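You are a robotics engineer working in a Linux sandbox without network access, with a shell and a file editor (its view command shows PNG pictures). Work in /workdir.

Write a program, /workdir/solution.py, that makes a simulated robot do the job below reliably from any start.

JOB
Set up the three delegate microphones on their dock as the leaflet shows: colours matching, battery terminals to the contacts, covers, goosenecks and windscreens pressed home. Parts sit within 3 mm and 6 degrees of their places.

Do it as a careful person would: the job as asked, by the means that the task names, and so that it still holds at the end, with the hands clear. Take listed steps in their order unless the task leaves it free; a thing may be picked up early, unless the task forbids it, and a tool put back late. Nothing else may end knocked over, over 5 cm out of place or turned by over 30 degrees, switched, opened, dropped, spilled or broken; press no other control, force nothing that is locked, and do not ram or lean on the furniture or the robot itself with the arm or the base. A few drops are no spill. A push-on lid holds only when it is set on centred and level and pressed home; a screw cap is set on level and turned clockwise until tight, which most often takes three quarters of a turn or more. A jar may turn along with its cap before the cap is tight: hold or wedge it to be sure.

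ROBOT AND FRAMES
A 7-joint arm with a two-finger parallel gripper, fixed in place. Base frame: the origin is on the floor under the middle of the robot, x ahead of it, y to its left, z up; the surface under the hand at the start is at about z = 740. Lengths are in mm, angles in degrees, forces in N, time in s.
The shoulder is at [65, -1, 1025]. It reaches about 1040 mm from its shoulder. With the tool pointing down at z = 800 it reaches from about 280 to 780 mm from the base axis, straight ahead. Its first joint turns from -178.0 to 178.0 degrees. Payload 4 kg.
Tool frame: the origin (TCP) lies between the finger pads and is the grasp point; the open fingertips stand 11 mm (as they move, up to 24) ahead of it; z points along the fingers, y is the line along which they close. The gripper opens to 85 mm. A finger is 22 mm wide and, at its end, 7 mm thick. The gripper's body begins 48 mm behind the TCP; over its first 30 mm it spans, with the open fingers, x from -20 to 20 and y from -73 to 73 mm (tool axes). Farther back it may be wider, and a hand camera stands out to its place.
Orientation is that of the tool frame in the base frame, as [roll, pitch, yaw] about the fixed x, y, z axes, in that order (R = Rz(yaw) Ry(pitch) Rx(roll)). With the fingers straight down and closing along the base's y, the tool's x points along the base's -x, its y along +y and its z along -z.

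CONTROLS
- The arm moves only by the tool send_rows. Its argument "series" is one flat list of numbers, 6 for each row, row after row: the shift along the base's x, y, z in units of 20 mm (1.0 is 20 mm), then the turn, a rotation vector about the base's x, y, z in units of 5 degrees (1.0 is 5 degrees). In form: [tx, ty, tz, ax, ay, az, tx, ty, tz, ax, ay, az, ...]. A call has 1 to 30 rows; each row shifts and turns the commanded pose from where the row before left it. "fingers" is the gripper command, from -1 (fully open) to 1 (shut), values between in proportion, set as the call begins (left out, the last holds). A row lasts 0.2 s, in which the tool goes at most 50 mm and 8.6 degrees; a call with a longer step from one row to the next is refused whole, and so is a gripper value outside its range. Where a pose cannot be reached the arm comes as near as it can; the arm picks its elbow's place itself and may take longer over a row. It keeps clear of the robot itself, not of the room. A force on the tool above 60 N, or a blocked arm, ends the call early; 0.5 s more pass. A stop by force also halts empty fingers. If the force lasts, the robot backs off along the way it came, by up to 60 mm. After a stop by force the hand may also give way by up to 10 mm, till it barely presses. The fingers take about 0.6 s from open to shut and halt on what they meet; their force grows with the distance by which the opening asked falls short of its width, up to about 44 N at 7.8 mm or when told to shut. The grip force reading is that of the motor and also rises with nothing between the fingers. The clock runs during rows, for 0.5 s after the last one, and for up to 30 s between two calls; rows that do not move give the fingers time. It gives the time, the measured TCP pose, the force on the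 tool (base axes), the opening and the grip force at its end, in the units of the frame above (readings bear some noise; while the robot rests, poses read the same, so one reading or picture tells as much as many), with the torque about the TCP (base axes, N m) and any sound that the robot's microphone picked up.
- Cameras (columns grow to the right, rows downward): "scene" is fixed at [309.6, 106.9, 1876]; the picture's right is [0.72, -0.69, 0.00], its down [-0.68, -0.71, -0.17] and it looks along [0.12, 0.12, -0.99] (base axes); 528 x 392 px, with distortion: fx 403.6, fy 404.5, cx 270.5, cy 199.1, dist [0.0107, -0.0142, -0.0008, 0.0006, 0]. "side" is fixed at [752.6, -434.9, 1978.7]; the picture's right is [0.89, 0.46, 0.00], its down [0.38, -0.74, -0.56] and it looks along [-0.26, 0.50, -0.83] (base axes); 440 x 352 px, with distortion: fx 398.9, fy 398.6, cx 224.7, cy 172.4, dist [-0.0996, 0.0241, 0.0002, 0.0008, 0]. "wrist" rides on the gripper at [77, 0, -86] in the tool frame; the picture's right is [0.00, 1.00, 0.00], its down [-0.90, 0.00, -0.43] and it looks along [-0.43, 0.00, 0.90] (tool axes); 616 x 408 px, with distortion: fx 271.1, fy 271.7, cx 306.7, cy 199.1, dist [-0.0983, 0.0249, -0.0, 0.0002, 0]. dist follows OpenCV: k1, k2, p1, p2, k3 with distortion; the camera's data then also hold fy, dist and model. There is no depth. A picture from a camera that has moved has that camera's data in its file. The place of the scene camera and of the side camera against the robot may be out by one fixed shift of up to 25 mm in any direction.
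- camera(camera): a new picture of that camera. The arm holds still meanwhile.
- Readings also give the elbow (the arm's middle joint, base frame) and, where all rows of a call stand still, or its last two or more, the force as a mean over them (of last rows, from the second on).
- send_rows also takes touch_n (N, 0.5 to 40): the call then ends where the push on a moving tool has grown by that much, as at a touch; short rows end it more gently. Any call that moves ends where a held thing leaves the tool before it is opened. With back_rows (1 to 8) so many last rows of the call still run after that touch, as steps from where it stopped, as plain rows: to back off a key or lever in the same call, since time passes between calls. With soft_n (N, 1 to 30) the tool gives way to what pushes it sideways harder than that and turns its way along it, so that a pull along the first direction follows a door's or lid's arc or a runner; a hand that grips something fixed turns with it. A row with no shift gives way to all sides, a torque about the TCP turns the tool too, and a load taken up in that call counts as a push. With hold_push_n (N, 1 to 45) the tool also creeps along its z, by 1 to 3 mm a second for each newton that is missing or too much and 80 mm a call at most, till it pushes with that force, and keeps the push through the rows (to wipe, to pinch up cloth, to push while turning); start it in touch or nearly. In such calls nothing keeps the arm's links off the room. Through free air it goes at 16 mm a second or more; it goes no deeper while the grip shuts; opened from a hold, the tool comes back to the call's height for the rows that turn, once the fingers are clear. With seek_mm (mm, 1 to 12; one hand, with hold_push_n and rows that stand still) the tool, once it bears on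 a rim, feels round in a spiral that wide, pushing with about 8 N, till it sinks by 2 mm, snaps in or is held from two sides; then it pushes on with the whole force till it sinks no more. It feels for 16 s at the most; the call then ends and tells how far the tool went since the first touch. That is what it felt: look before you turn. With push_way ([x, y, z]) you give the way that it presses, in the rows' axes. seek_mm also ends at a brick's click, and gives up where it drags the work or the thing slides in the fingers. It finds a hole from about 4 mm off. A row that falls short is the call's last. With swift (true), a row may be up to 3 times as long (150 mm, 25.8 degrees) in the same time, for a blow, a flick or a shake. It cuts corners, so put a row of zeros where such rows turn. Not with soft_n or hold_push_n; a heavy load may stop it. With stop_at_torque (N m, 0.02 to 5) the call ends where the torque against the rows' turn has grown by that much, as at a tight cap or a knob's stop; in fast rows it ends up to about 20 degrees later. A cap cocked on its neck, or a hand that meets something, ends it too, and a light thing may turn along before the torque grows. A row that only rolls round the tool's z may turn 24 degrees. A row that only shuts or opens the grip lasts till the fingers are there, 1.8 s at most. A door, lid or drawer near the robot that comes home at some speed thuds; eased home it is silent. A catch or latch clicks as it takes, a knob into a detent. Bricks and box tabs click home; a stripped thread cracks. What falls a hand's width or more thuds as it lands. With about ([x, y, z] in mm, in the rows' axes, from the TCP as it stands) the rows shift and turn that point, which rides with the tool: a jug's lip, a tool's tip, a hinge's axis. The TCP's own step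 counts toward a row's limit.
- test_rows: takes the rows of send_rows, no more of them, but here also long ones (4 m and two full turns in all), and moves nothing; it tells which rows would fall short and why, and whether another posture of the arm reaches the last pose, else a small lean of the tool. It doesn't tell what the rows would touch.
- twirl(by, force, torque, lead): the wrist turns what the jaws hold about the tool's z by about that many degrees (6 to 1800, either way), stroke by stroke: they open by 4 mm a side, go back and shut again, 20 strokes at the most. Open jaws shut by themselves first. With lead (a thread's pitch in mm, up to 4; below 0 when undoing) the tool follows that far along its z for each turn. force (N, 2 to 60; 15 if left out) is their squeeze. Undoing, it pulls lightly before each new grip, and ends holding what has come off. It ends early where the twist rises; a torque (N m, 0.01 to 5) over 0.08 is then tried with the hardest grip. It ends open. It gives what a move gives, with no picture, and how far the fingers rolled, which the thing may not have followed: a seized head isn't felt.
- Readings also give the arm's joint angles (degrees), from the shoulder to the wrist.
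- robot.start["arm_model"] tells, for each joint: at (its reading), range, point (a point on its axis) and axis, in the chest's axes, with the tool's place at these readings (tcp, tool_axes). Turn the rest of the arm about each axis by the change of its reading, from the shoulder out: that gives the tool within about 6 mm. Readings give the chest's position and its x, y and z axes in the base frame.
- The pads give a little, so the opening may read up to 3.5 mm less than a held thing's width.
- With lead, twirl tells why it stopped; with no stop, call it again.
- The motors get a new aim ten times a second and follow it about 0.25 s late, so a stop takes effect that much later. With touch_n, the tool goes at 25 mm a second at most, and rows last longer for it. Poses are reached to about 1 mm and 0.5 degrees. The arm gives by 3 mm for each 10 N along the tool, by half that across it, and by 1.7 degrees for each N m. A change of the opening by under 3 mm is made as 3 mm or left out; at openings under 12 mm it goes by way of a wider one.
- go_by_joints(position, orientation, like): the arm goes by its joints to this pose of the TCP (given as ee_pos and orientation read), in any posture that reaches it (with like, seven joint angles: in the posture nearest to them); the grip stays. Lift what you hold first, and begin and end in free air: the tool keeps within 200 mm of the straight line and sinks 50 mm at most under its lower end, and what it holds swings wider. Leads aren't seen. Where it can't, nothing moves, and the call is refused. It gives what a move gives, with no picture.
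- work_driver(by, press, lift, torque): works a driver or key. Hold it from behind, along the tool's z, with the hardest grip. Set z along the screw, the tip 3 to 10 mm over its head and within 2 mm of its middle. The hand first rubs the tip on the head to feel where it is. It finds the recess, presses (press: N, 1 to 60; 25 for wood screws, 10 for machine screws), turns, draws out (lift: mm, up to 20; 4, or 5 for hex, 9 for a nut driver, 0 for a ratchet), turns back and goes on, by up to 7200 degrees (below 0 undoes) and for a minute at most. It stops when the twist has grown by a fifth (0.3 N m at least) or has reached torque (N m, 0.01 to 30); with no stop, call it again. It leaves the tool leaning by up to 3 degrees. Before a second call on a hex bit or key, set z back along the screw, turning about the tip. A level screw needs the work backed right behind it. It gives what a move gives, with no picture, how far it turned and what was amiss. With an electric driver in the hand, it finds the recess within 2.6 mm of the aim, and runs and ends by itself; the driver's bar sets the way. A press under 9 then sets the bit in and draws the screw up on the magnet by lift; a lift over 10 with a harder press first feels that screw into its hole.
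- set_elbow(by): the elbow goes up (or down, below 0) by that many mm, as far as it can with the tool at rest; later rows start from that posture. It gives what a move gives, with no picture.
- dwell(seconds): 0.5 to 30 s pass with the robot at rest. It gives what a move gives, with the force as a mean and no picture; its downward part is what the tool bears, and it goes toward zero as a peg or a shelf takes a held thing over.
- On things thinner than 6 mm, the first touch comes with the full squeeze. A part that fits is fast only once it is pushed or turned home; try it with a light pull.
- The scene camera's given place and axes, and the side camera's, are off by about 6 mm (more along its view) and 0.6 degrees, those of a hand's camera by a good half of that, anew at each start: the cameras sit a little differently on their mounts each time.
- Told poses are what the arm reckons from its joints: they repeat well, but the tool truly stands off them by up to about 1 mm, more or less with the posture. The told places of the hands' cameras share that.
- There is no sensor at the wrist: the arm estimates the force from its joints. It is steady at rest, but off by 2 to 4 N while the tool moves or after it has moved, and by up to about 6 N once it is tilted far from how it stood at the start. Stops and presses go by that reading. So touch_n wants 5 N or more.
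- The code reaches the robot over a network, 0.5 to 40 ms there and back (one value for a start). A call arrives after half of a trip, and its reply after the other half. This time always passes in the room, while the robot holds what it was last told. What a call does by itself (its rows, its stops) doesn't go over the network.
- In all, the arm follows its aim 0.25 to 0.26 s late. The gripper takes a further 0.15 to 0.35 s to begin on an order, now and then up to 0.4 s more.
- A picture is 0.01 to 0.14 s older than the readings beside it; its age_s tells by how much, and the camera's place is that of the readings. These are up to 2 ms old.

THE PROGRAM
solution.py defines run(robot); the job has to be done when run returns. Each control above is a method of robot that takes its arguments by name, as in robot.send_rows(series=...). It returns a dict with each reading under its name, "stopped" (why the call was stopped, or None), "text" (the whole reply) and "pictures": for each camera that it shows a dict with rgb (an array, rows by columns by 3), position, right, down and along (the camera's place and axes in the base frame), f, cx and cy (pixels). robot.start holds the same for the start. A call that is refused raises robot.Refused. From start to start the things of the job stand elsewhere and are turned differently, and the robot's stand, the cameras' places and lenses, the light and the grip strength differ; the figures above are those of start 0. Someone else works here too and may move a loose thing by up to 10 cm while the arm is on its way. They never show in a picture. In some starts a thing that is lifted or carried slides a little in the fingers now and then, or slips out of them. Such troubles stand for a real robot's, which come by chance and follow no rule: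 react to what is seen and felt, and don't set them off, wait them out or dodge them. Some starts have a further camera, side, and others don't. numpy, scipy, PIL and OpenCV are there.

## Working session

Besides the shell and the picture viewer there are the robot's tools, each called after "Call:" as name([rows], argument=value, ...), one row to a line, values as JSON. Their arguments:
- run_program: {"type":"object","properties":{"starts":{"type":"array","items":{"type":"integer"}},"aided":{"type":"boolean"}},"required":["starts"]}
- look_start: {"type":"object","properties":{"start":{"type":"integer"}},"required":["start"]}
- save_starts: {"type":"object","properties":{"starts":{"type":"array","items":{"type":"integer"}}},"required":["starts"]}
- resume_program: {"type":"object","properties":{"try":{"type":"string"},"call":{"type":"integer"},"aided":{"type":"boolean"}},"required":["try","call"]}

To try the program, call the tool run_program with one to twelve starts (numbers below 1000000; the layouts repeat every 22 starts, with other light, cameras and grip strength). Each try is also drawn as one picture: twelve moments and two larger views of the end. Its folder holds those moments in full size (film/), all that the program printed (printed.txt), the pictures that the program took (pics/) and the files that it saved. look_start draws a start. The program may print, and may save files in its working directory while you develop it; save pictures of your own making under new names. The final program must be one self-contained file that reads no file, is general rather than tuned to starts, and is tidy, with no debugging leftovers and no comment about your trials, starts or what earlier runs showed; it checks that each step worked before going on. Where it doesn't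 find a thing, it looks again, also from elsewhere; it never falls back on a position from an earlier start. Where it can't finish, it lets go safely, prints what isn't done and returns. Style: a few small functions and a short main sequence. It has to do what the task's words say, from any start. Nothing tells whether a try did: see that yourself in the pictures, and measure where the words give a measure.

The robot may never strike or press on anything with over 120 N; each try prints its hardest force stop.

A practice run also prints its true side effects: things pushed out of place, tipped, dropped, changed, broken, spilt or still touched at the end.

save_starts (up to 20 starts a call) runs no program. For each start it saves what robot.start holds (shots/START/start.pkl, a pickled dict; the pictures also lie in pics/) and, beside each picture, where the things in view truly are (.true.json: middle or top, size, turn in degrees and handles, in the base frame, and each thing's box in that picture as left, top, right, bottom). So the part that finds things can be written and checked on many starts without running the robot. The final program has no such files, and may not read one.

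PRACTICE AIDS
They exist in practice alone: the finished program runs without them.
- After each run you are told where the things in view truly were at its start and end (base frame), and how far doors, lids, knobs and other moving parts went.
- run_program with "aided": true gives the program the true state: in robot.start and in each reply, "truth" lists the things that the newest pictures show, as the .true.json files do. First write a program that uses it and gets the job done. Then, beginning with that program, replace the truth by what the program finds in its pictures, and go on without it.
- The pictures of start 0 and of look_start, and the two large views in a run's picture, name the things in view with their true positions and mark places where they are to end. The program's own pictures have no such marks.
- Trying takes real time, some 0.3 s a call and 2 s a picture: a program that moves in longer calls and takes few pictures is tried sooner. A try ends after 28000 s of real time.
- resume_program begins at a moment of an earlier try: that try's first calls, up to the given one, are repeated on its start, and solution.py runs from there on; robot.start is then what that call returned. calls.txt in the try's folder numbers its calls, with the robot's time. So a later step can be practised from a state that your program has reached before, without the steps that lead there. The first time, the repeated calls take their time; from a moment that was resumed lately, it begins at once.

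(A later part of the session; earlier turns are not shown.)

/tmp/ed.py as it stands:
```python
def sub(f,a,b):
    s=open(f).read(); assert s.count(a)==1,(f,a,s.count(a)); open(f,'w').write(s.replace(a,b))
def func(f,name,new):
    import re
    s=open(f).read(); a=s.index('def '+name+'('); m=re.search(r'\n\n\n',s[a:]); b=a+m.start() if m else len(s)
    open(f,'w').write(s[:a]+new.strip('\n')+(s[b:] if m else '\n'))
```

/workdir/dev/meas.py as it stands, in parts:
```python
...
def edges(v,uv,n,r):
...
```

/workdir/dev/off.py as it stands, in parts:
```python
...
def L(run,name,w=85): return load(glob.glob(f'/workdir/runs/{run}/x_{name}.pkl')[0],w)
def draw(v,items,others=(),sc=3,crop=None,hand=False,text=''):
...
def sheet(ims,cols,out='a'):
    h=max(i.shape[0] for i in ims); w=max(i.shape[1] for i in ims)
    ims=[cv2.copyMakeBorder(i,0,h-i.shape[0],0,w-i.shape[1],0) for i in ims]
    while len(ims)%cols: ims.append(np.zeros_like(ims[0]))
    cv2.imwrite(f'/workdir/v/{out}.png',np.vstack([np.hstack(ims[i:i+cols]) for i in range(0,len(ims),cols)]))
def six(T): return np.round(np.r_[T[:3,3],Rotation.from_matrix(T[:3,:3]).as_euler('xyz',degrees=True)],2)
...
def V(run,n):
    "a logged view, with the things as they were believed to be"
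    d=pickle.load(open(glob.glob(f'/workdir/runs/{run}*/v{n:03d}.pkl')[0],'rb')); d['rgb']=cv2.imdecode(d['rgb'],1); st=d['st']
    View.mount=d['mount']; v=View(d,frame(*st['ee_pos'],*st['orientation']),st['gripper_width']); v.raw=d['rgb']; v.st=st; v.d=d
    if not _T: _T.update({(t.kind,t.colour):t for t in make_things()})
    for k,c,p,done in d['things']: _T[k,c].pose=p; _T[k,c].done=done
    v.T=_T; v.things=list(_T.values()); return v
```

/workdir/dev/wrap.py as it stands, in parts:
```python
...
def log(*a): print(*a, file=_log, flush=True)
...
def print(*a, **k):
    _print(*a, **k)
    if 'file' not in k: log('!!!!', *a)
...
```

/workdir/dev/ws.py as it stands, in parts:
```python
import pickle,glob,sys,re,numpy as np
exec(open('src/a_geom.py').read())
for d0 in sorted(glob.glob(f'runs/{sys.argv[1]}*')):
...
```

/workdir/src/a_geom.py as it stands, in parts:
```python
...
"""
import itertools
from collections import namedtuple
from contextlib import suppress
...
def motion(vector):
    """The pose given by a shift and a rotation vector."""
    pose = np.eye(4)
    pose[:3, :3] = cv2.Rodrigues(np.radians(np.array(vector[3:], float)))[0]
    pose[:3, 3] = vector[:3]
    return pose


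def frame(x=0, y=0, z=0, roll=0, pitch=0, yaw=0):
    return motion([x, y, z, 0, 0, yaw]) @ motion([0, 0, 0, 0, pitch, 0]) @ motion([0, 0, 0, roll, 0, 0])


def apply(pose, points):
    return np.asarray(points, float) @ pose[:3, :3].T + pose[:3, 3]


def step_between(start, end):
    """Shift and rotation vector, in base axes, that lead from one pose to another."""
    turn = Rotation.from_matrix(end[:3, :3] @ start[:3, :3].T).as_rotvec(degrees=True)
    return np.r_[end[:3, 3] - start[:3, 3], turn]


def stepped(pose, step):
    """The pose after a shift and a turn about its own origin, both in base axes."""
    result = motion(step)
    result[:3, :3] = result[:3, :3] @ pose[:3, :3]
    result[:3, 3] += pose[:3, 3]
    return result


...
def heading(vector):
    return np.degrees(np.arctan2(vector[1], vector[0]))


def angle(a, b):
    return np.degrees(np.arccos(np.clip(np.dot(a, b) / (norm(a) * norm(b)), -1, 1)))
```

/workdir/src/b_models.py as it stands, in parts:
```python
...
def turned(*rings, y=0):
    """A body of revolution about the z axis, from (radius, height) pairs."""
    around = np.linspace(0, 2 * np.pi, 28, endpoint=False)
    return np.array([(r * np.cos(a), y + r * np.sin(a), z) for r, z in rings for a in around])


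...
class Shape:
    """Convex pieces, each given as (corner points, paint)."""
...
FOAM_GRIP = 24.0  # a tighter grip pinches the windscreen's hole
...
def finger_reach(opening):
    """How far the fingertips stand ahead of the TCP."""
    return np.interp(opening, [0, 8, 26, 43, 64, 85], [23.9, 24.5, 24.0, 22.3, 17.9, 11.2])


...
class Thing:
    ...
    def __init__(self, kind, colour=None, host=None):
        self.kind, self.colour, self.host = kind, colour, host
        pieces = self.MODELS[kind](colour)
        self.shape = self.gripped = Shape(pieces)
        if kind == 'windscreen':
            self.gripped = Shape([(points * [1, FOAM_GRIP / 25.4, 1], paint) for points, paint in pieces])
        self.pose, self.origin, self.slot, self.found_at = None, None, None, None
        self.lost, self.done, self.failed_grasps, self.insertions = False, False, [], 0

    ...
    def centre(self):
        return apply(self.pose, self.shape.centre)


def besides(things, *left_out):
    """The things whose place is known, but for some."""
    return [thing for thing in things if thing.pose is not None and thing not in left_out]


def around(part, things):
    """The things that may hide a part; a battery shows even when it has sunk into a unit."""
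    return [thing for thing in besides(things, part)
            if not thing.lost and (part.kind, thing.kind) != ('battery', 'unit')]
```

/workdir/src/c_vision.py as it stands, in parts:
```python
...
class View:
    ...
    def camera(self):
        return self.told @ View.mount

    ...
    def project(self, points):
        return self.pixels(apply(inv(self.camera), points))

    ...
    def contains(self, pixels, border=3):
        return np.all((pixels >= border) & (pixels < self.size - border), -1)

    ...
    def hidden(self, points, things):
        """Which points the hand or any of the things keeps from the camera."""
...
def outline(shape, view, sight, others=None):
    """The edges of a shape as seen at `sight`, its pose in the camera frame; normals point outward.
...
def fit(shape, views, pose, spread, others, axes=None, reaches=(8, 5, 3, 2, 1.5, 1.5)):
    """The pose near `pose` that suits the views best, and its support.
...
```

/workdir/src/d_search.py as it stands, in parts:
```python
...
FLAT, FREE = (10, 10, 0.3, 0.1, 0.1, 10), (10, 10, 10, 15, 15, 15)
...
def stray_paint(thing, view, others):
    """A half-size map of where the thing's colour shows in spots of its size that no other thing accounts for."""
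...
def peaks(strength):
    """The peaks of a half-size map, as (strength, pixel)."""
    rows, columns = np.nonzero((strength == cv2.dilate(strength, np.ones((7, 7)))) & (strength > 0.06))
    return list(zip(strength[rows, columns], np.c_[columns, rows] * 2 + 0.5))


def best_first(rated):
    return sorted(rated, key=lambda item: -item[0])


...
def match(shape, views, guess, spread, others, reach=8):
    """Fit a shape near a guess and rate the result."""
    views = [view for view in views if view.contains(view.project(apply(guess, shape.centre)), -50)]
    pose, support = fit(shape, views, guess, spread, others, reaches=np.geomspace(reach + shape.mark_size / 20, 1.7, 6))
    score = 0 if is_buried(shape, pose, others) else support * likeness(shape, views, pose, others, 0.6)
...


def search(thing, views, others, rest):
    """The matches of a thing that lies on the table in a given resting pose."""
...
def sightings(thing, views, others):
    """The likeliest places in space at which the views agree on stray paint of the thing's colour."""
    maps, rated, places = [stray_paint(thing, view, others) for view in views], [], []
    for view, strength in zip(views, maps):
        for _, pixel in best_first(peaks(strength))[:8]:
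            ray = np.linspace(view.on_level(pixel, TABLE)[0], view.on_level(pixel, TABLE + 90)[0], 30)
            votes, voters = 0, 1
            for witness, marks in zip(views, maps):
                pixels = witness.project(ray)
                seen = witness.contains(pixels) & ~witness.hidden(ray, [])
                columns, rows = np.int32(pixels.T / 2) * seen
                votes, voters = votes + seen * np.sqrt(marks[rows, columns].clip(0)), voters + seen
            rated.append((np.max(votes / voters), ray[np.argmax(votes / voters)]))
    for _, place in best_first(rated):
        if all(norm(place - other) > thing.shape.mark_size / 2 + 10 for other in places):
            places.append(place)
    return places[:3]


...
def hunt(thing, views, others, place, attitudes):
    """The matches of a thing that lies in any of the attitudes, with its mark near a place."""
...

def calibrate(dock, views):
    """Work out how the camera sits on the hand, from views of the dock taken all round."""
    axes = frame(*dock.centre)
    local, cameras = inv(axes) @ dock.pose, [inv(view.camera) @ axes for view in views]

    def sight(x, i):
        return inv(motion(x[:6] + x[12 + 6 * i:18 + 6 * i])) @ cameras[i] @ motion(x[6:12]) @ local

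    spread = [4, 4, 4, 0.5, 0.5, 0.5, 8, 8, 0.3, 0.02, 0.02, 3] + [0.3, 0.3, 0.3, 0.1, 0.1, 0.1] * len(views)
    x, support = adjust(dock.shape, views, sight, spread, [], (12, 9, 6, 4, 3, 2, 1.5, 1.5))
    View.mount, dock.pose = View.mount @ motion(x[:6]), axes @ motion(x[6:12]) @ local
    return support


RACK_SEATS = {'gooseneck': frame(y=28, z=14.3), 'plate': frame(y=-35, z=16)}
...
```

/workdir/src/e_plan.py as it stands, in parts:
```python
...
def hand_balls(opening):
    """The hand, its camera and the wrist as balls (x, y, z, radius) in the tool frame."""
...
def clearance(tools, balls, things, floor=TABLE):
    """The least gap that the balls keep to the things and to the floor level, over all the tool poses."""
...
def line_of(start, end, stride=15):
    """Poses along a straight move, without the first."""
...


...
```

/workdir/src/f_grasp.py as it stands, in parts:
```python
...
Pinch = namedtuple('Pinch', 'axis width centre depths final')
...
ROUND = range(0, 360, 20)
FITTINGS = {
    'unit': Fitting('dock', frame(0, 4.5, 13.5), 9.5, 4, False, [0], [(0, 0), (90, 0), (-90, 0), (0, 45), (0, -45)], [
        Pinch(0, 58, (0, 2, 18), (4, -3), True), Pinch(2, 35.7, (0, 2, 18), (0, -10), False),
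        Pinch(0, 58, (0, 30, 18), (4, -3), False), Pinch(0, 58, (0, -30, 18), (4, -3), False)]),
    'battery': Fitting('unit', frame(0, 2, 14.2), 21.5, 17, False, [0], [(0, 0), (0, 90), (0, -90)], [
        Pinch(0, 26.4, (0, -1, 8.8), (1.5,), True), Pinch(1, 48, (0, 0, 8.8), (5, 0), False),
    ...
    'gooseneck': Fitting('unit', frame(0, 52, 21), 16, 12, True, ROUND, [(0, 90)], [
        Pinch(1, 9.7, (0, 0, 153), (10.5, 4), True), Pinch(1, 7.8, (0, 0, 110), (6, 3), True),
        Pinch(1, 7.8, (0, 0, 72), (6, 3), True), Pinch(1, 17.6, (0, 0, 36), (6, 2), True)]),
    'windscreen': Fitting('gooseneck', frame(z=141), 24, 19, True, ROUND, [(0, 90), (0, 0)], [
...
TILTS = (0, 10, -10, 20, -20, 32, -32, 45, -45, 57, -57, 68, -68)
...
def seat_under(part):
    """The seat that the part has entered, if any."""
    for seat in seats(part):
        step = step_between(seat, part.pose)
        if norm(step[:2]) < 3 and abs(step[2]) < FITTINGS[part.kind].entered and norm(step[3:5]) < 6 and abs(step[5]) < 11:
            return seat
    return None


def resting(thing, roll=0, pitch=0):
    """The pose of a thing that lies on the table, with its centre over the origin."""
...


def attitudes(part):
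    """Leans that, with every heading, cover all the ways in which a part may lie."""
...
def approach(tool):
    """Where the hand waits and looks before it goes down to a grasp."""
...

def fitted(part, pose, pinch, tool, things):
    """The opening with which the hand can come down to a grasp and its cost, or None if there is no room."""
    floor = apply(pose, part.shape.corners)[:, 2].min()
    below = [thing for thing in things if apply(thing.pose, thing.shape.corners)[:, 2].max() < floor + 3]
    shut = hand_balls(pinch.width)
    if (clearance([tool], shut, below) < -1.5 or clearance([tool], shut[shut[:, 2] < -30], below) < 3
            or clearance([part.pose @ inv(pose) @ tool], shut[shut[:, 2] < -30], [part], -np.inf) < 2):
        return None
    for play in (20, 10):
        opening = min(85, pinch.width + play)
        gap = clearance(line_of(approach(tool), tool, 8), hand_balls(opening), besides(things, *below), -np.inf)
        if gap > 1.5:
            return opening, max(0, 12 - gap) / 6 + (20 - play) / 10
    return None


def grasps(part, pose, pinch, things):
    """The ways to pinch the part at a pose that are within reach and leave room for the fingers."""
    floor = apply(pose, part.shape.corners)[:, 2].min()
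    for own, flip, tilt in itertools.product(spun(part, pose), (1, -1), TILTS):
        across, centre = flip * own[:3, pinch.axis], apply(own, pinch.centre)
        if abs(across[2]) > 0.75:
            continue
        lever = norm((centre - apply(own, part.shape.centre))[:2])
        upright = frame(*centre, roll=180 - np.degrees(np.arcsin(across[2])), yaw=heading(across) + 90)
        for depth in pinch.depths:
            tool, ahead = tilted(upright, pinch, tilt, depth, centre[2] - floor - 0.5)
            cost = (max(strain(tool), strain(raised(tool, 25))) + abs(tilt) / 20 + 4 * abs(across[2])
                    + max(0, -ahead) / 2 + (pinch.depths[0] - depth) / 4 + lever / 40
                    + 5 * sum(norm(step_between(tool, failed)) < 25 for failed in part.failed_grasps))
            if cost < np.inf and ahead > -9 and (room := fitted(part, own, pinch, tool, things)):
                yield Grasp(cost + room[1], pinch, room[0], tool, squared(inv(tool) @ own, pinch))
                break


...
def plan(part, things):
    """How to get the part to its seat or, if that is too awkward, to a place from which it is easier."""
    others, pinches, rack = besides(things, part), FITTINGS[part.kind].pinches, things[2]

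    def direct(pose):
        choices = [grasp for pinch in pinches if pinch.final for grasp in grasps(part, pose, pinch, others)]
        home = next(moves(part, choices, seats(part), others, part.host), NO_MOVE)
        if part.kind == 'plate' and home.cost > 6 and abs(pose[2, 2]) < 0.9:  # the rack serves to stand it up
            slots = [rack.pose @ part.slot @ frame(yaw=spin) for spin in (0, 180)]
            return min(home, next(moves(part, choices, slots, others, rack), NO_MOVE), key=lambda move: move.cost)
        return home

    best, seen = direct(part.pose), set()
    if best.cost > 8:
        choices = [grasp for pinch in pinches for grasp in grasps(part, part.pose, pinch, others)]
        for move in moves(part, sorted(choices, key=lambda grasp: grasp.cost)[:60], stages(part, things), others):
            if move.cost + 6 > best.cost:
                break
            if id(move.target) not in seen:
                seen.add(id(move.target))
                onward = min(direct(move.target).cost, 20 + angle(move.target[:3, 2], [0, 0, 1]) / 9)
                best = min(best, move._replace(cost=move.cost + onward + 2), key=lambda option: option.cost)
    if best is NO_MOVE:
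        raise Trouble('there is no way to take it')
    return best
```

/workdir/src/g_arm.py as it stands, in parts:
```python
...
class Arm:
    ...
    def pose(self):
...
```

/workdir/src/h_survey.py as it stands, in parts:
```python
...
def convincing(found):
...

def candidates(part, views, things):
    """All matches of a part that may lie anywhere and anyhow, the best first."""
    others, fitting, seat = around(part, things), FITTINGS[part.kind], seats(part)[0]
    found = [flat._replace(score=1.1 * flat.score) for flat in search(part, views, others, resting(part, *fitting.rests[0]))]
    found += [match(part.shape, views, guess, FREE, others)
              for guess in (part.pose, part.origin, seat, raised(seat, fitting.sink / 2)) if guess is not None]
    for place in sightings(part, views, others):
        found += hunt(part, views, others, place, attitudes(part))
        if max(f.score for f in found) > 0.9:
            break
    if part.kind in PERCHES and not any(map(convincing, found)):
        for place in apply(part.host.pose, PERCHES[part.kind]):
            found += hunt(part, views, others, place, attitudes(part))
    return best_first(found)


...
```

```bash
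cd /workdir; cat > dev/p2.py <<'E'
exec(open('dev/off.py').read())
ims=[]
for run,ns,c,ctr,yaw in (('015_start41',[209,210,211],'green',(554,137,786),-44),('015_start42',[162,163,164],'blue',(706,92,787),-43)):
    vs=[V(run,n) for n in ns]; v=vs[-1]; p=v.T['plate',c]; p.origin=None; oth=around(p,v.things); R=[]
    if '41' in run: v.T['rack',None].pose=frame(622.5,111.5,740,yaw=-44.6)
    for pitch in (-70,70,-20,20):
        for roll in (-8,0,8):
            g=frame(*ctr,yaw=yaw)@frame(roll=roll)@frame(pitch=pitch)@frame(z=-22); m=match(p.shape,vs,g,FREE,oth); R.append(m)
    for m in best_first(R)[:4]: print('%.2f %.2f'%(m.score,m.support),six(m.pose))
    m=best_first(R)[0]; ims+=[draw(w,[(p,m.pose)],oth,4,400) for w in vs]
    print('sight',sightings(p,vs,oth), 'mark',apply(m.pose,p.shape.mark))
    t=time.time(); print([('%.2f'%f.score,six(f.pose)) for f in best_first(hunt(p,vs,oth,apply(m.pose,p.shape.mark),attitudes(p)))[:2]],time.time()-t)
sheet(ims,3)
E
OMP_NUM_THREADS=1 OPENBLAS_NUM_THREADS=1 python dev/p2.py
```

```text
0.91 0.82 [538.49 149.98 778.99  -0.34  69.14 -43.64]
0.91 0.82 [538.49 149.99 779.01  -0.28  69.15 -43.59]
0.75 0.64 [556.88 131.91 767.5   -0.91 -20.3  -42.05]
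0.63 0.59 [564.79 120.03 775.85 -17.85 -70.65 -27.33]
sight [array([558.82, 129.4 , 802.07]), array([540.87, 148.15, 805.17])] mark [565.77 124.3  793.27]
[('0.64', array([538.8 , 146.47, 782.02, -11.29,  57.49, -55.26])), ('0.62', array([548.72, 131.65, 761.37,   7.24,   4.35, 134.52]))] 8.669041395187378
1.17 0.89 [721.61  78.72 777.94  14.19 -65.99 -57.53]
1.17 0.89 [721.61  78.73 777.94  14.21 -65.98 -57.54]
1.16 0.88 [721.61  78.72 777.93  14.18 -65.98 -57.52]
0.58 0.63 [702.83  98.25 767.58   5.72  23.69 -42.47]
sight [array([ 662.08, -128.76,  795.86]), array([ 706.26, -143.54,  820.69]), array([500.14, -47.89, 740.  ])] mark [694.25 103.4  793.76]
[('0.99', array([722.36,  79.28, 777.97,  15.91, -66.01, -57.94])), ('0.90', array([722.87,  79.85, 777.9 , -17.11,  65.94, 121.95]))] 8.912940502166748
```

```bash
cd /workdir; cat > dev/p3.py <<'E'
exec(open('dev/off.py').read())
vs=[V('015_start42',n) for n in (162,163,164)]; v=vs[-1]; p=v.T['plate','blue']; oth=around(p,v.things); ims=[]
for w in vs: ims.append(w.raw[...,::-1].copy())
for w in vs:
    s=stray_paint(p,w,oth); print([(round(float(a),2),b) for a,b in best_first(peaks(s))[:5]], w.project(np.array([694.,103,794])))
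    ims.append(cv2.cvtColor((w.maps[...,2]*255).astype('u1'),cv2.COLOR_GRAY2BGR))
sheet(ims,3)
E
OMP_NUM_THREADS=1 OPENBLAS_NUM_THREADS=1 python dev/p3.py
```

```text
[(0.42, array([400.5, 400.5])), (0.41, array([184.5, 360.5])), (0.38, array([108.5, 406.5])), (0.31, array([140.5, 280.5])), (0.3, array([210.5, 390.5]))] [301.81 249.3 ]
[(0.55, array([492.5, 406.5])), (0.41, array([420.5, 362.5])), (0.4, array([494.5, 314.5])), (0.36, array([372.5, 384.5])), (0.35, array([614.5, 384.5]))] [350.63 189.06]
[(0.38, array([614.5, 170.5])), (0.38, array([554.5,  88.5])), (0.28, array([270.5, 176.5])), (0.21, array([614.5,  80.5])), (0.09, array([240.5, 156.5]))] [274.36 174.97]
```

View /workdir/v/a.png

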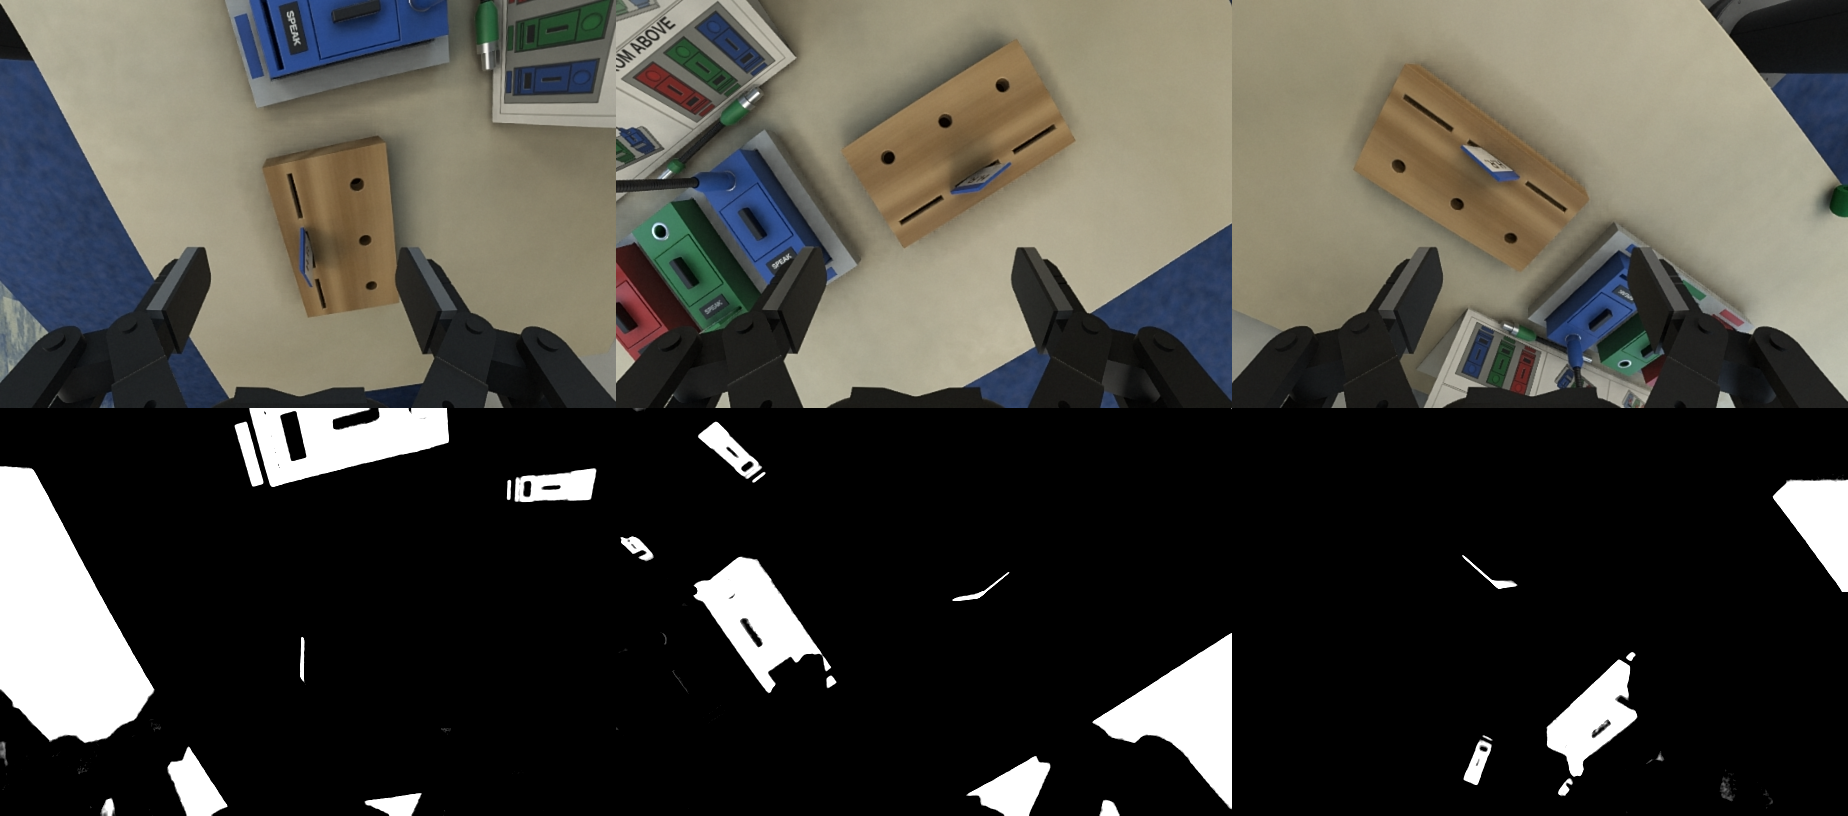

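```bash
cd /workdir; cp -r src /tmp/src_015; cat > /tmp/e1.py <<'E'
exec(open('/tmp/ed.py').read())
# ---- models
sub('src/b_models.py',"""        pieces = self.MODELS[kind](colour)
        self.shape = self.gripped = Shape(pieces)
        if kind == 'windscreen':
            self.gripped = Shape([(points * [1, FOAM_GRIP / 25.4, 1], paint) for points, paint in pieces])
""","""        self.pieces = pieces = self.MODELS[kind](colour)
        self.shape = self.gripped = Shape(pieces)
        if kind == 'windscreen':
            self.gripped = Shape([(points * [1, FOAM_GRIP / 25.4, 1], paint) for points, paint in pieces])
        if kind == 'gooseneck':  # over its unit, it is the foot of the dark neck that stands out
            self.gripped = Shape(pieces[:1] + pieces[2:] + 3 * [(turned((3.8, 55), (3.8, 58)), 'dark')])
""")
# ---- sightings prefer places near the last known one
sub('src/d_search.py',"""            rated.append((np.max(votes / voters), ray[np.argmax(votes / voters)]))
""","""            odds = votes / voters * np.exp(-norm((ray - thing.centre)[:, :2], axis=1) / 400)
            rated.append((odds.max(), ray[odds.argmax()]))
""")
sub('src/d_search.py',"    return places[:3]","    return places[:4]")
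sub('src/d_search.py',"def calibrate(dock",'''def look_alikes(part, views, others, pose):
    """The matches of a box-like part after quarter turns, by which its faces are easily taken for one another."""
    pivot = frame(*part.shape.mark if part.kind == 'cover' else part.shape.centre)
    turns = Rotation.create_group('O').as_rotvec(degrees=True)
    return [match(part.shape, views, pose @ pivot @ motion([0, 0, 0, *turn]) @ inv(pivot), FREE, others) for turn in turns]


def right_side_up(battery, views, others):
    """The pose of a battery, rolled over if need be: its top differs from its bottom only by the print."""
    vote = 0
    for view, (side, height) in itertools.product(views, ((1, 17.6), (-1, 0))):
        spots = apply(battery.pose, [(x, y, height) for x in np.arange(-8, 8.1, 0.8) for y in np.arange(-3, 4.6, 0.8)])
        pixels = view.project(spots)
        facing = np.cos(np.radians(angle(side * battery.pose[:3, 2], view.camera[:3, 3] - spots.mean(0))))
        if facing > 0.3 and view.contains(pixels).all() and not view.hidden(spots, others).any():
            columns, rows = np.int32(pixels.T + 0.5)
            ink, paper = np.percentile(view.rgb[rows, columns].sum(1), [10, 85])
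            vote += side * facing * np.clip(0.82 - ink / paper, -0.1, 0.1)
    return battery.pose @ frame(z=17.6, pitch=180) if vote < 0 else battery.pose


def calibrate(dock''')
E
python /tmp/e1.py; cat > dev/b3.py <<'E'
exec(open('dev/off.py').read())
import re
def ratio(b,v,others):
    out=[]
    for side,height in ((1,17.6),(-1,0)):
        spots = apply(b.pose, [(x, y, height) for x in np.arange(-8, 8.1, 0.8) for y in np.arange(-3, 4.6, 0.8)]); pixels=v.project(spots)
        facing = np.cos(np.radians(angle(side * b.pose[:3, 2], v.camera[:3, 3] - spots.mean(0))))
        if facing>.3 and v.contains(pixels).all() and not v.hidden(spots,others).any():
            c,r=np.int32(pixels.T+.5); i,p=np.percentile(v.rgb[r,c].sum(1),[10,85]); out.append('%+d %.2f(f%.1f)'%(side,i/p,facing))
    return ' '.join(out) or '-'
for r in sorted(glob.glob('runs/01[45]_*')):
    looks=[]
    for l in open(r+'/log.txt'):
        m=re.search(r'LOOK v(\d+)',l)
        if m: looks.append(int(m[1]))
        if l.startswith('RELOCATE') : kind=l.split()[1]; col=l.split()[2].strip('()')
        m=re.match(r'  RELOCATED True (.*)',l)
        if m and kind=='battery':
            vs=[V(r[5:],n) for n in looks[-3:]]; b=vs[0].T['battery',col]; b.pose=frame(*eval(m[1])); b.lost=True
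            print(r[-2:],col,looks[-1],np.round(eval(m[1])[2:5]),[ratio(b,v,around(b,v.things)) for v in vs])
E
OMP_NUM_THREADS=1 OPENBLAS_NUM_THREADS=1 python dev/b3.py
```

```text
25 blue 31 [740.  -0.   0.] ['+1 0.66(f0.9)', '+1 0.66(f1.0)', '+1 0.65(f0.9)']
41 red 45 [787.  -0.  -1.] ['+1 0.61(f0.9)', '+1 0.57(f1.0)', '+1 0.58(f0.9)']
42 blue 31 [740.   0.   0.] ['+1 0.49(f0.9)', '+1 0.46(f1.0)', '+1 0.49(f0.9)']
43 green 32 [740.  -0.   0.] ['+1 0.62(f0.9)', '+1 0.58(f1.0)', '+1 0.58(f0.9)']
43 blue 39 [ 778. -178.   78.] ['-1 0.77(f0.5)', '-', '-']
43 blue 44 [740.  -0.   0.] ['+1 0.96(f0.9)', '+1 0.97(f1.0)', '+1 0.96(f0.9)']
44 red 29 [740.  -0.   0.] ['+1 0.42(f0.9)', '+1 0.37(f1.0)', '+1 0.38(f0.9)']
44 green 36 [790.  -1.  -0.] ['+1 0.39(f0.9)', '+1 0.36(f1.0)', '+1 0.39(f0.9)']
44 blue 43 [ 786. -179.   -2.] ['-1 0.35(f0.9)', '-1 0.37(f1.0)', '-1 0.43(f0.9)']
44 blue 46 [768.  -1.   6.] ['+1 0.42(f0.9)', '+1 0.32(f1.0)', '+1 0.38(f0.8)']
44 blue 49 [768.  -1.   2.] ['+1 0.38(f0.9)', '+1 0.37(f1.0)', '+1 0.40(f0.9)']
46 red 30 [768.  -0.  -4.] ['+1 0.59(f0.9)', '+1 0.54(f1.0)', '+1 0.55(f0.9)']
46 blue 37 [ 808. -178.   -2.] ['-1 0.59(f0.8)', '-1 0.51(f1.0)', '-1 0.51(f0.9)']
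47 red 29 [740.  -0.   0.] ['+1 0.50(f0.9)', '+1 0.50(f1.0)', '+1 0.53(f0.9)']
47 green 36 [740.  -0.   0.] ['+1 0.52(f0.9)', '+1 0.50(f1.0)', '+1 0.50(f0.9)']
47 blue 44 [ 786. -180.   -1.] ['-1 0.56(f0.9)', '-1 0.46(f1.0)', '-1 0.48(f0.9)']
47 blue 47 [769.  -3.   2.] ['+1 0.47(f0.9)', '+1 0.46(f1.0)', '+1 0.56(f0.9)']
```

```bash
cd /workdir; cat > /tmp/e2.py <<'E'
exec(open('/tmp/ed.py').read())
f='src/f_grasp.py'
func(f,'spun','''
def spun(part, pose, rolls):
    """The poses that a round part may be said to have; when it lies, its y axis is off level by the rolls."""
    if FITTINGS[part.kind].spins is not ROUND:
        return [pose]
    if abs(pose[2, 2]) > 0.9:
        return [pose @ frame(yaw=spin) for spin in ROUND[:len(ROUND) // 2]]
    return [pose @ frame(yaw=heading(-pose[2, :2]) + roll) for roll in rolls]
''')
func(f,'fitted','''
def fitted(part, pose, pinch, tool, things):
    """The opening with which the hand can come down to a grasp and its cost, or None if there is no room."""
    x, y, z = apply(inv(tool) @ pose, part.shape.edges[:, 0]).T
    if np.any((np.abs(x) < 11) & (z < finger_reach(pinch.width)) & (np.abs(y) > pinch.width / 2 + 1)):
        return None  # the pads would meet a wider piece first
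    below, shut = beneath(part, pose, things), hand_balls(pinch.width)
    if (clearance([tool], shut, below) < -1.5 or clearance([tool], shut[shut[:, 2] < -30], below) < 3
            or clearance([part.pose @ inv(pose) @ tool], shut[shut[:, 2] < -30], [part], -np.inf) < 2):
        return None
    for play, room in ((20, 1.5), (10, 1.5), (6, 0)):
        opening = min(85, pinch.width + play)
        gap = clearance(line_of(approach(tool), tool, 8), hand_balls(opening), besides(things, *below), -np.inf)
        if gap > room and clearance([tool], hand_balls(opening), below) > -1.5:
            return opening, max(0, 12 - gap) / 6 + 20 / play - 1 + 6 * (room == 0)
    return None
''')
sub(f,"def fitted(part",'''def beneath(part, pose, things):
    """The things that are no higher than the underside of a part."""
    floor = apply(pose, part.shape.corners)[:, 2].min()
    return [thing for thing in things if apply(thing.pose, thing.shape.corners)[:, 2].max() < floor + 3]


def fitted(part''')
sub(f,"def grasps(part, pose, pinch, things):","def grasps(part, pose, pinch, things, rolls=(0,)):")
sub(f,"product(spun(part, pose), (1, -1), TILTS)","product(spun(part, pose, rolls), (1, -1), TILTS)")
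sub(f,"choices = [grasp for pinch in pinches for grasp in grasps(part, part.pose, pinch, others)]","choices = [grasp for pinch in pinches for grasp in grasps(part, part.pose, pinch, others, range(-45, 46, 15))]")
sub(f,"""        Pinch(1, 9.7, (0, 0, 153), (10.5, 4), True), Pinch(1, 7.8, (0, 0, 110), (6, 3), True),
        Pinch(1, 7.8, (0, 0, 72), (6, 3), True), Pinch(1, 17.6, (0, 0, 36), (6, 2), True)]),""",
"""        Pinch(1, 9.7, (0, 0, 153), (10.5, 4, 1.5), True), Pinch(1, 17.6, (0, 0, 36), (6, 2), True),
        *(Pinch(1, 7.8, (0, 0, z), (6, 3, 1.5), True) for z in (72, 91, 110))]),""")
sub(f,"and norm(step[3:5]) < 6 and","and norm(step[3:5]) < 15 and")
E
python /tmp/e2.py; cat > dev/d1.py <<'E'
exec(open('dev/off.py').read())
for run,n,k,c,pose in (('015_start42',69,'gooseneck','green',[748.6,342.2,748.8,179.6,90,-40.2]),('015_start43',186,'gooseneck','blue',[739.1,356.7,749.5,161.6,88.2,-67.4]),('015_start46',138,'windscreen','red',[479,-251.8,783.8,-171.1,85.7,-119.3])):
    v=V(run,n); p=v.T[k,c]; L=v.T['leaflet',None]
    for t in v.things: t.found_at=t.centre; t.failed_grasps=[]
    print(run,'leaflet',six(L.pose),'dock',six(v.T['dock',None].pose),'part in leaflet',six(inv(L.pose)@frame(*pose)),apply(inv(L.pose)@frame(*pose),[0,0,160]))
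    for d in (0,5,10,20):
        p.pose=frame(*-d*L.pose[:3,1])@frame(*pose); t0=time.time()
        G=sorted([g for pin in FITTINGS[k].pinches for g in grasps(p,p.pose,pin,besides(v.things,p),range(-45,46,15))],key=lambda g:g.cost)
        print(d,len(G),[(round(g.cost,1),g.pinch.centre[2],g.opening,six(g.tool)[2:].round()) for g in G[:2]],'%.1fs'%(time.time()-t0))
E
OMP_NUM_THREADS=1 OPENBLAS_NUM_THREADS=1 python dev/d1.py
```

```text
015_start42 leaflet [634.23 457.66 739.75   0.05   0.04 -43.26] dock [541.15 355.85 740.99   0.15  -0.13 -43.59] part in leaflet [162.41  -5.7    9.16 123.67  89.94 -52.87] [  2.7  -15.35   9.07]
0 16 [(np.float64(13.2), 110, 13.8, array([ 771., -165.,    0.,  -40.])), (np.float64(13.4), 110, 13.8, array([771., 165.,   0., 140.]))] 3.1s
5 8 [(np.float64(13.2), 110, 13.8, array([ 771., -165.,    0.,  -40.])), (np.float64(13.4), 110, 13.8, array([771., 165.,   0., 140.]))] 3.1s
10 16 [(np.float64(12.9), 153, 15.7, array([766., 180., -10., -40.])), (np.float64(13.0), 110, 13.8, array([772., 180., -10., -40.]))] 3.1s
20 8 [(np.float64(12.5), 110, 13.8, array([772., 180., -10., -40.])), (np.float64(12.6), 110, 13.8, array([772., 180.,  10., 140.]))] 3.3s
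015_start43 leaflet [660.4  463.2  739.5    0.06   0.09 -50.6 ] dock [555.93 351.98 740.36   0.35   0.12 134.14] part in leaflet [132.24  -6.77  10.21 160.63  88.1  -17.77] [-27.62 -11.27   5.21]
0 8 [(np.float64(15.4), 110, 13.8, array([771., 164.,  19., 126.])), (np.float64(15.6), 110, 13.8, array([ 771., -164.,  -19.,  -54.]))] 2.4s
5 40 [(np.float64(7.8), 153, 19.7, array([ 767., -165.,   -0.,  -49.])), (np.float64(7.8), 153, 19.7, array([767., 165.,   0., 131.]))] 2.3s
10 17 [(np.float64(12.2), 72, 13.8, array([ 768., -165.,   -0.,  -49.])), (np.float64(12.3), 72, 13.8, array([768., 165.,   0., 131.]))] 2.5s
20 12 [(np.float64(8.5), 153, 19.7, array([769., 165.,  10., 129.])), (np.float64(8.6), 153, 19.7, array([ 769., -165.,  -10.,  -51.]))] 2.4s
015_start46 leaflet [699.26  48.44 740.47  -0.05  -0.09 -94.12] dock [505.18  50.66 739.54   0.09  -0.   -90.39] part in leaflet [ 315.35 -198.16   42.67 -170.97   85.8   -25.06] [ 183.22 -108.68   31.1 ]
0 11 [(np.float64(10.9), 18.5, 46, array([ 799., -154.,   54., -105.])), (np.float64(11.7), 18.5, 36, array([ 799., -154.,   54.,   72.]))] 1.6s
5 10 [(np.float64(7.4), 18.5, 46, array([ 802.,  180.,   45., -128.])), (np.float64(8.2), 18.5, 46, array([ 802., -159.,   43., -113.]))] 1.4s
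10 42 [(np.float64(1.7), 18.5, 46, array([796., 180.,   0.,  52.])), (np.float64(1.8), 18.5, 46, array([ 796., -180.,    0., -128.]))] 1.3s
20 134 [(np.float64(0.7), 18.5, 46, array([796., 180.,   0.,  52.])), (np.float64(0.7), 18.5, 46, array([ 796., -180.,    0., -128.]))] 1.1s
```

```bash
cd /workdir; cat > /tmp/e3.py <<'E'
exec(open('/tmp/ed.py').read())
f='src/h_survey.py'
sub('src/a_geom.py',"import itertools\n","import copy\nimport itertools\n")
sub(f,"def candidates(part",'''def track(stand, views, things):
    """Find the dock or the rack again, for it may have been moved, and with it the parts that sit in it."""
    group = [stand] + [part for part in things
                       if (part.done if stand.kind == 'dock' else part.slot is not None and part.origin is None)]
    whole, others = copy.copy(stand), [thing for thing in besides(things, *group) if not thing.lost]
    whole.shape = Shape([(apply(inv(stand.pose) @ thing.pose, points), paint)
                         for thing in group for points, paint in thing.pieces])
    found = match(whole.shape, views, stand.pose, FLAT, others)
    if found.support < 0.65:
        found = best_first([found] + [f for f in search(whole, views, others, resting(whole))
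                                      if norm(step_between(stand.pose, f.pose)) < 160])[0]
    if convincing(found):
        shift = found.pose @ inv(stand.pose)
        for thing in group:
            thing.pose = shift @ thing.pose


def candidates(part''')
E
python /tmp/e3.py; cat > dev/k1.py <<'E'
exec(open('dev/off.py').read())
import re
rng=np.random.default_rng(0); cases=[]
for r in sorted(glob.glob('runs/01[45]_*')):
    looks=[]
    for l in open(r+'/log.txt'):
        m=re.search(r'LOOK v(\d+)',l)
        if m: looks.append(int(m[1]))
        if l.startswith('RELOCATE'): n0=len(looks); lead=np.array(eval(l[l.index('['):])[:3]); nm=l.split()[1:3]; new=True
        if l.startswith('  CAND') and new and len(looks)-n0==3 and '40' not in r: cases.append((r[5:],looks[-3:],lead,nm)); new=False
_m=match; rec=[]
def match(*a,**k): r=_m(*a,**k); rec.append(r); return r
for i in rng.permutation(len(cases))[:int(sys.argv[1])]:
    run,ns,lead,nm=cases[i]; vs=[V(run,n) for n in ns]; v=vs[-1]; th=v.things
    for t in th:
        t.lost=[t.kind,f'({t.colour})']==nm; t.slot=None; t.origin=None
        if t.kind in RACK_SEATS and not t.done and not t.lost: t.slot=1
    for st in (th[0],th[2]):
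        if norm((st.centre-lead)[:2])>150: continue
        true=st.pose.copy(); group=[st]+[p for p in th if (p.done if st.kind=='dock' else p.slot is not None)]; saved=[t.pose for t in group]
        rec.clear(); t0=time.time(); track(st,vs,th); a=step_between(true,st.pose); s0=rec[0]; t1=time.time()
        a_=rng.uniform(0,6.28); sh=stepped(true,[70*np.cos(a_),70*np.sin(a_),0,0,0,rng.uniform(-15,15)])@inv(true)
        for t,p in zip(group,saved): t.pose=sh@p
        rec.clear(); track(st,vs,th); b=step_between(true,st.pose); s1=rec[0]; bb=best_first(rec)[0]
        print(run[-2:],ns[0],st.kind,len(group),'same %.2f/%.2f off %.1f %.0fs'%(s0.score,s0.support,norm(a),t1-t0),'| moved %.2f/%.2f best %.2f/%.2f off %.1f %.0fs'%(s1.score,s1.support,bb.score,bb.support,norm(b),time.time()-t1))
        for t,p in zip(group,saved): t.pose=p
E
OMP_NUM_THREADS=1 OPENBLAS_NUM_THREADS=1 timeout 550 python dev/k1.py 34
```

```text
47 90 rack 6 same 0.97/0.80 off 0.1 1s | moved 0.06/0.11 best 0.97/0.80 off 0.1 4s
44 34 dock 5 same 0.83/0.73 off 0.8 2s | moved 0.05/0.09 best 0.83/0.72 off 0.7 20s
47 112 rack 4 same 0.96/0.73 off 0.5 0s | moved 0.03/0.06 best 0.96/0.73 off 0.5 2s
39 119 dock 17 same 0.44/0.54 off 0.0 29s | moved 0.03/0.08 best 0.44/0.54 off 70.0 25s
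35 172 dock 14 same 0.53/0.58 off 0.7 23s | moved 0.05/0.09 best 0.52/0.58 off 0.7 19s
43 123 dock 8 same 0.49/0.53 off 0.0 11s | moved 0.08/0.15 best 0.40/0.44 off 70.1 10s
43 59 dock 7 same 0.71/0.70 off 1.5 1s | moved 0.05/0.11 best 0.73/0.71 off 1.6 14s
41 96 rack 5 same 0.87/0.76 off 0.2 1s | moved 0.04/0.07 best 0.87/0.76 off 0.2 2s
46 189 rack 2 same 0.61/0.50 off 0.0 2s | moved 0.02/0.04 best 0.62/0.51 off 70.1 1s
35 183 dock 14 same 0.52/0.58 off 0.7 17s | moved 0.06/0.11 best 0.52/0.57 off 0.8 16s
36 118 dock 17 same 0.42/0.48 off 0.0 22s | moved 0.05/0.10 best 0.41/0.46 off 70.4 21s
35 202 dock 14 same 0.53/0.58 off 0.7 14s | moved 0.05/0.11 best 0.52/0.58 off 0.8 16s
43 88 dock 7 same 0.62/0.63 off 1.9 11s | moved 0.07/0.13 best 0.66/0.65 off 1.9 12s
42 110 rack 5 same 0.95/0.76 off 0.5 0s | moved 0.08/0.16 best 0.95/0.76 off 0.5 2s
43 175 rack 4 same 1.10/0.82 off 0.2 0s | moved 0.33/0.51 best 1.10/0.82 off 0.2 1s
44 41 dock 6 same 0.78/0.73 off 0.7 1s | moved 0.07/0.14 best 0.78/0.72 off 0.7 5s
39 137 dock 17 same 0.41/0.51 off 0.0 18s | moved 0.04/0.09 best 0.41/0.50 off 70.9 17s
42 139 rack 4 same 0.57/0.55 off 1.2 1s | moved 0.03/0.06 best 0.57/0.56 off 1.2 2s
43 111 dock 8 same 0.55/0.58 off 1.2 8s | moved 0.08/0.16 best 0.54/0.57 off 1.4 9s
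41 135 rack 4 same 1.03/0.79 off 0.2 0s | moved 0.05/0.08 best 1.03/0.79 off 0.2 1s
35 95 dock 14 same 0.51/0.57 off 0.6 17s | moved 0.04/0.09 best 0.50/0.56 off 0.4 16s
44 64 rack 6 same 1.07/0.85 off 0.6 1s | moved 0.04/0.08 best 1.07/0.85 off 0.6 3s
39 122 dock 17 same 0.43/0.53 off 0.0 16s | moved 0.03/0.07 best 0.33/0.43 off 70.5 15s
```

```bash
cd /workdir; cat > /tmp/e4.py <<'E'
exec(open('/tmp/ed.py').read())
f='src/h_survey.py'
sub(f,"""    found = match(whole.shape, views, stand.pose, FLAT, others)
    if found.support < 0.65:
        found = best_first([found] + [f for f in search(whole, views, others, resting(whole))
                                      if norm(step_between(stand.pose, f.pose)) < 160])[0]
    if convincing(found):
        shift = found.pose @ inv(stand.pose)
""","""    found = [match(whole.shape, views, stand.pose, FLAT, others)] + search(whole, views, others, resting(whole))
    best = best_first(f for f in found if norm(step_between(stand.pose, f.pose)) < 160)[0]
    if best.score > 0.3:
        shift = best.pose @ inv(stand.pose)
""")
E
python /tmp/e4.py; cat > dev/k2.py <<'E'
exec(open('dev/off.py').read())
import re
rng=np.random.default_rng(0); R={}
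for r in sorted(glob.glob('runs/014_*')+glob.glob('runs/015_start4[1-7]')):
    first=False
    for l in open(r+'/log.txt'):
        m=re.search(r'LOOK v(\d+)',l)
        if m: n=int(m[1])
        if l.startswith('PLAN'): first=' rack ' not in l
        if l.startswith('  HOST') and first:
            first=False; v=V(r[5:],n); p=v.T[v.d['held']]; h=p.host; oth=besides(v.things,h,h.host)
            spread,axes=((2,2,.7,.2,.2,1),None) if h.kind!='gooseneck' else ((.7,.7,.5,.7,.7,.1),h.pose)
            s=fit(h.shape,[v],h.pose,spread,oth,axes,(5,3,2,1.5,1.5))[1]; k=len(outline(h.shape,v,inv(v.camera)@h.pose,oth).points)
            a=rng.uniform(0,6.28); d=rng.uniform(15,90); g=frame(d*np.cos(a),d*np.sin(a))@h.pose
            s2=fit(h.shape,[v],g,spread,oth,axes,(5,3,2,1.5,1.5))[1]
            R.setdefault(p.kind,[]).append((s,s2,k))
for k,v in R.items():
    v=np.array(v); o=np.argsort(v[:,0]); print(k,len(v),'true',v[o[:7],0],'pts',v[o[:7],2],'median',np.median(v[:,0]).round(2),'| moved',np.sort(v[:,1])[-5:])
E
OMP_NUM_THREADS=1 OPENBLAS_NUM_THREADS=1 timeout 550 python dev/k2.py
```

```text
unit 44 true [0.43 0.51 0.52 0.53 0.53 0.54 0.55] pts [431. 542. 444. 296. 299. 441. 446.] median 0.67 | moved [0.33 0.33 0.33 0.34 0.44]
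battery 44 true [0.72 0.73 0.77 0.77 0.79 0.79 0.81] pts [456. 418. 412. 416. 451. 414. 415.] median 0.87 | moved [0.2  0.2  0.21 0.23 0.28]
cover 45 true [0.77 0.79 0.81 0.82 0.82 0.83 0.83] pts [346. 347. 400. 346. 356. 357. 358.] median 0.87 | moved [0.23 0.23 0.24 0.26 0.27]
gooseneck 43 true [0.   0.   0.   0.   0.59 0.64 0.64] pts [  0.   0.   0.   0. 287. 295. 282.] median 0.83 | moved [0.22 0.25 0.25 0.33 0.36]
windscreen 55 true [0.25 0.27 0.27 0.44 0.46 0.48 0.53] pts [138. 173. 171. 173. 177. 176. 173.] median 0.75 | moved [0.36 0.36 0.36 0.37 0.46]
plate 64 true [0.09 0.26 0.32 0.35 0.39 0.4  0.4 ] pts [602. 587. 606. 601. 717. 710. 687.] median 0.76 | moved [0.22 0.23 0.27 0.29 0.31]
```

```bash
cd /workdir; cat dev/t7.py dev/state.py; cat dev/t9.py | head -30
```

```text
exec(open('dev/off.py').read())
def world(s):
    things=make_things(); T={(t.kind,t.colour):t for t in things}
    for k,c,p in pickle.load(open(f'dev/inv{s}.pkl','rb')): T[k,c].pose=p; T[k,c].found_at=T[k,c].centre
    for t in things:
        if t.kind in RACK_SEATS: t.slot=inv(things[2].pose)@t.pose
    return T
if __name__=='__main__':
  for s in [int(a) for a in sys.argv[1:]] or range(22):
    T=world(s); things=list(T.values()); line=f'{s}:'; t0=time.time(); at=frame(520,0,1130,roll=180); worst=0
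    def go(goal,balls,th):
        global at,worst
        w=route(at,goal,posture(at)[5],balls,th); at=goal; worst=max(worst,max(min(strain(p),99) for p in w))
    for k in FITTINGS:
        line+=' '+k[:2]
        for c in COLOURS:
            part=T[k,c]
            for i in range(3):
                try:
                    m=plan(part,things); tool=m.target@inv(m.grasp.in_hand); hb=hand_balls(m.grasp.opening)
                    go(approach(m.grasp.tool),hb,things); at=raised(m.grasp.tool,25)
                    go(raised(tool,FITTINGS[k].sink+20),np.r_[hb,part_balls(part,m.grasp.in_hand)],besides(things,part)); at=approach(tool)
                except Trouble as e: line+=f' <{e}>'; part.pose=seats(part)[0]; break
                part.pose=m.target
                if m.cost>5 or not m.host: line+=' %.0f'%m.cost+'[%.0f/%.0f]'%(angle(m.grasp.tool[:3,2],[0,0,-1]),angle(tool[:3,2],[0,0,-1]))+('' if m.host else 'STAGE')
                if m.host: break
    print(line,'strain %.0f t%.0f'%(worst,time.time()-t0),flush=True)
# state.py run view : code that restores the belief at a logged view
import sys,glob,pickle,numpy as np
run,n=sys.argv[1],int(sys.argv[2]); f=glob.glob(f'/workdir/runs/{run}*/')[0]
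d=pickle.load(open(f+f'v{n:03d}.pkl','rb'))
first=next(x for x in (pickle.load(open(p,'rb')) for p in sorted(glob.glob(f+'v*.pkl'))) if all(t[2] is not None for t in x['things']))
r=lambda p: None if p is None else np.round(p,5).tolist()
print('\n\ndef restore(robot):\n    arm, things = Arm(robot), make_things()')
print('    View.mount = np.array(%r)'%r(d['mount']))
print('    for t, (pose, done, at) in zip(things, %r):'%[(r(t[2]),t[3],r(u[2][:3,3])) for t,u in zip(d['things'],first['things'])])
print('        t.pose, t.done, t.found_at = pose and np.array(pose), done, np.array(at)')
print('    return arm, things, {(t.kind, t.colour): t for t in things}')
exec(open('dev/t7.py').read().split("if __name__")[0])
rng=np.random.default_rng(int(sys.argv[1]))
# lowest pad corner check
for tilt in (-57,-32,32,57):
    p=Pinch(0,26.4,(0,0,0),(4,),True); tool,ahead=tilted(frame(roll=180),p,tilt,4,2.0)
    print(tilt,round(ahead,1),apply(tool,[(x,0,finger_reach(26.4)) for x in (-11,11)])[:,2].round(1),apply(inv(tool),[0,0,0]).round(1))
CASES=[('unit',(90,0)),('unit',(0,90)),('unit',(0,180)),('battery',(0,90)),('battery',(0,180)),('battery',(90,0)),('cover',(0,180)),('cover',(0,155)),('cover',(158,0)),('gooseneck',(0,90)),('gooseneck',(0,0)),('windscreen',(0,0)),('plate',(90,0)),('plate',(-90,0))]
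for s in [int(a) for a in sys.argv[2:]]:
    line=f'{s}:\n'
    for k,rest in CASES:
        T=world(s); things=list(T.values()); part=T[k,'green']; t0=time.time()
        for o in things:
            if o is part: break
            if o.host: o.pose=seats(o)[0]; o.done=True
        part.origin=part.pose; xy=part.centre[:2]
        for _ in range(200):
            pose=frame(*(xy+rng.normal(0,50,2)),yaw=rng.uniform(0,360))@resting(part,*rest)
            if clearance([pose],part_balls(part,np.eye(4)),besides(things,part),-np.inf)>3: break
        part.pose=pose; line+=f'  {k}{rest} r{norm(part.centre[:2]-SHOULDER[:2]):.0f}'
        for i in range(4):
            try: m=plan(part,things)
            except Trouble as e: line+=f' <{e}>'; break
            tool=m.target@inv(m.grasp.in_hand)
            line+=' | %.0f'%m.cost+'[%.0f/%.0f]'%(angle(m.grasp.tool[:3,2],[0,0,-1]),angle(tool[:3,2],[0,0,-1]))+f' ax{m.grasp.pinch.axis}'+('' if m.host else ' STAGE%s'%six(m.target)[3:5].round())
            if m.host: break
            part.pose=m.target
            if 20<angle(m.target[:3,2],[0,0,1])<70: part.pose=frame(*part.centre[:2],yaw=six(m.target)[5])@resting(part)
        line+=' t%.0f\n'%(time.time()-t0)
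    print(line,flush=True)
```

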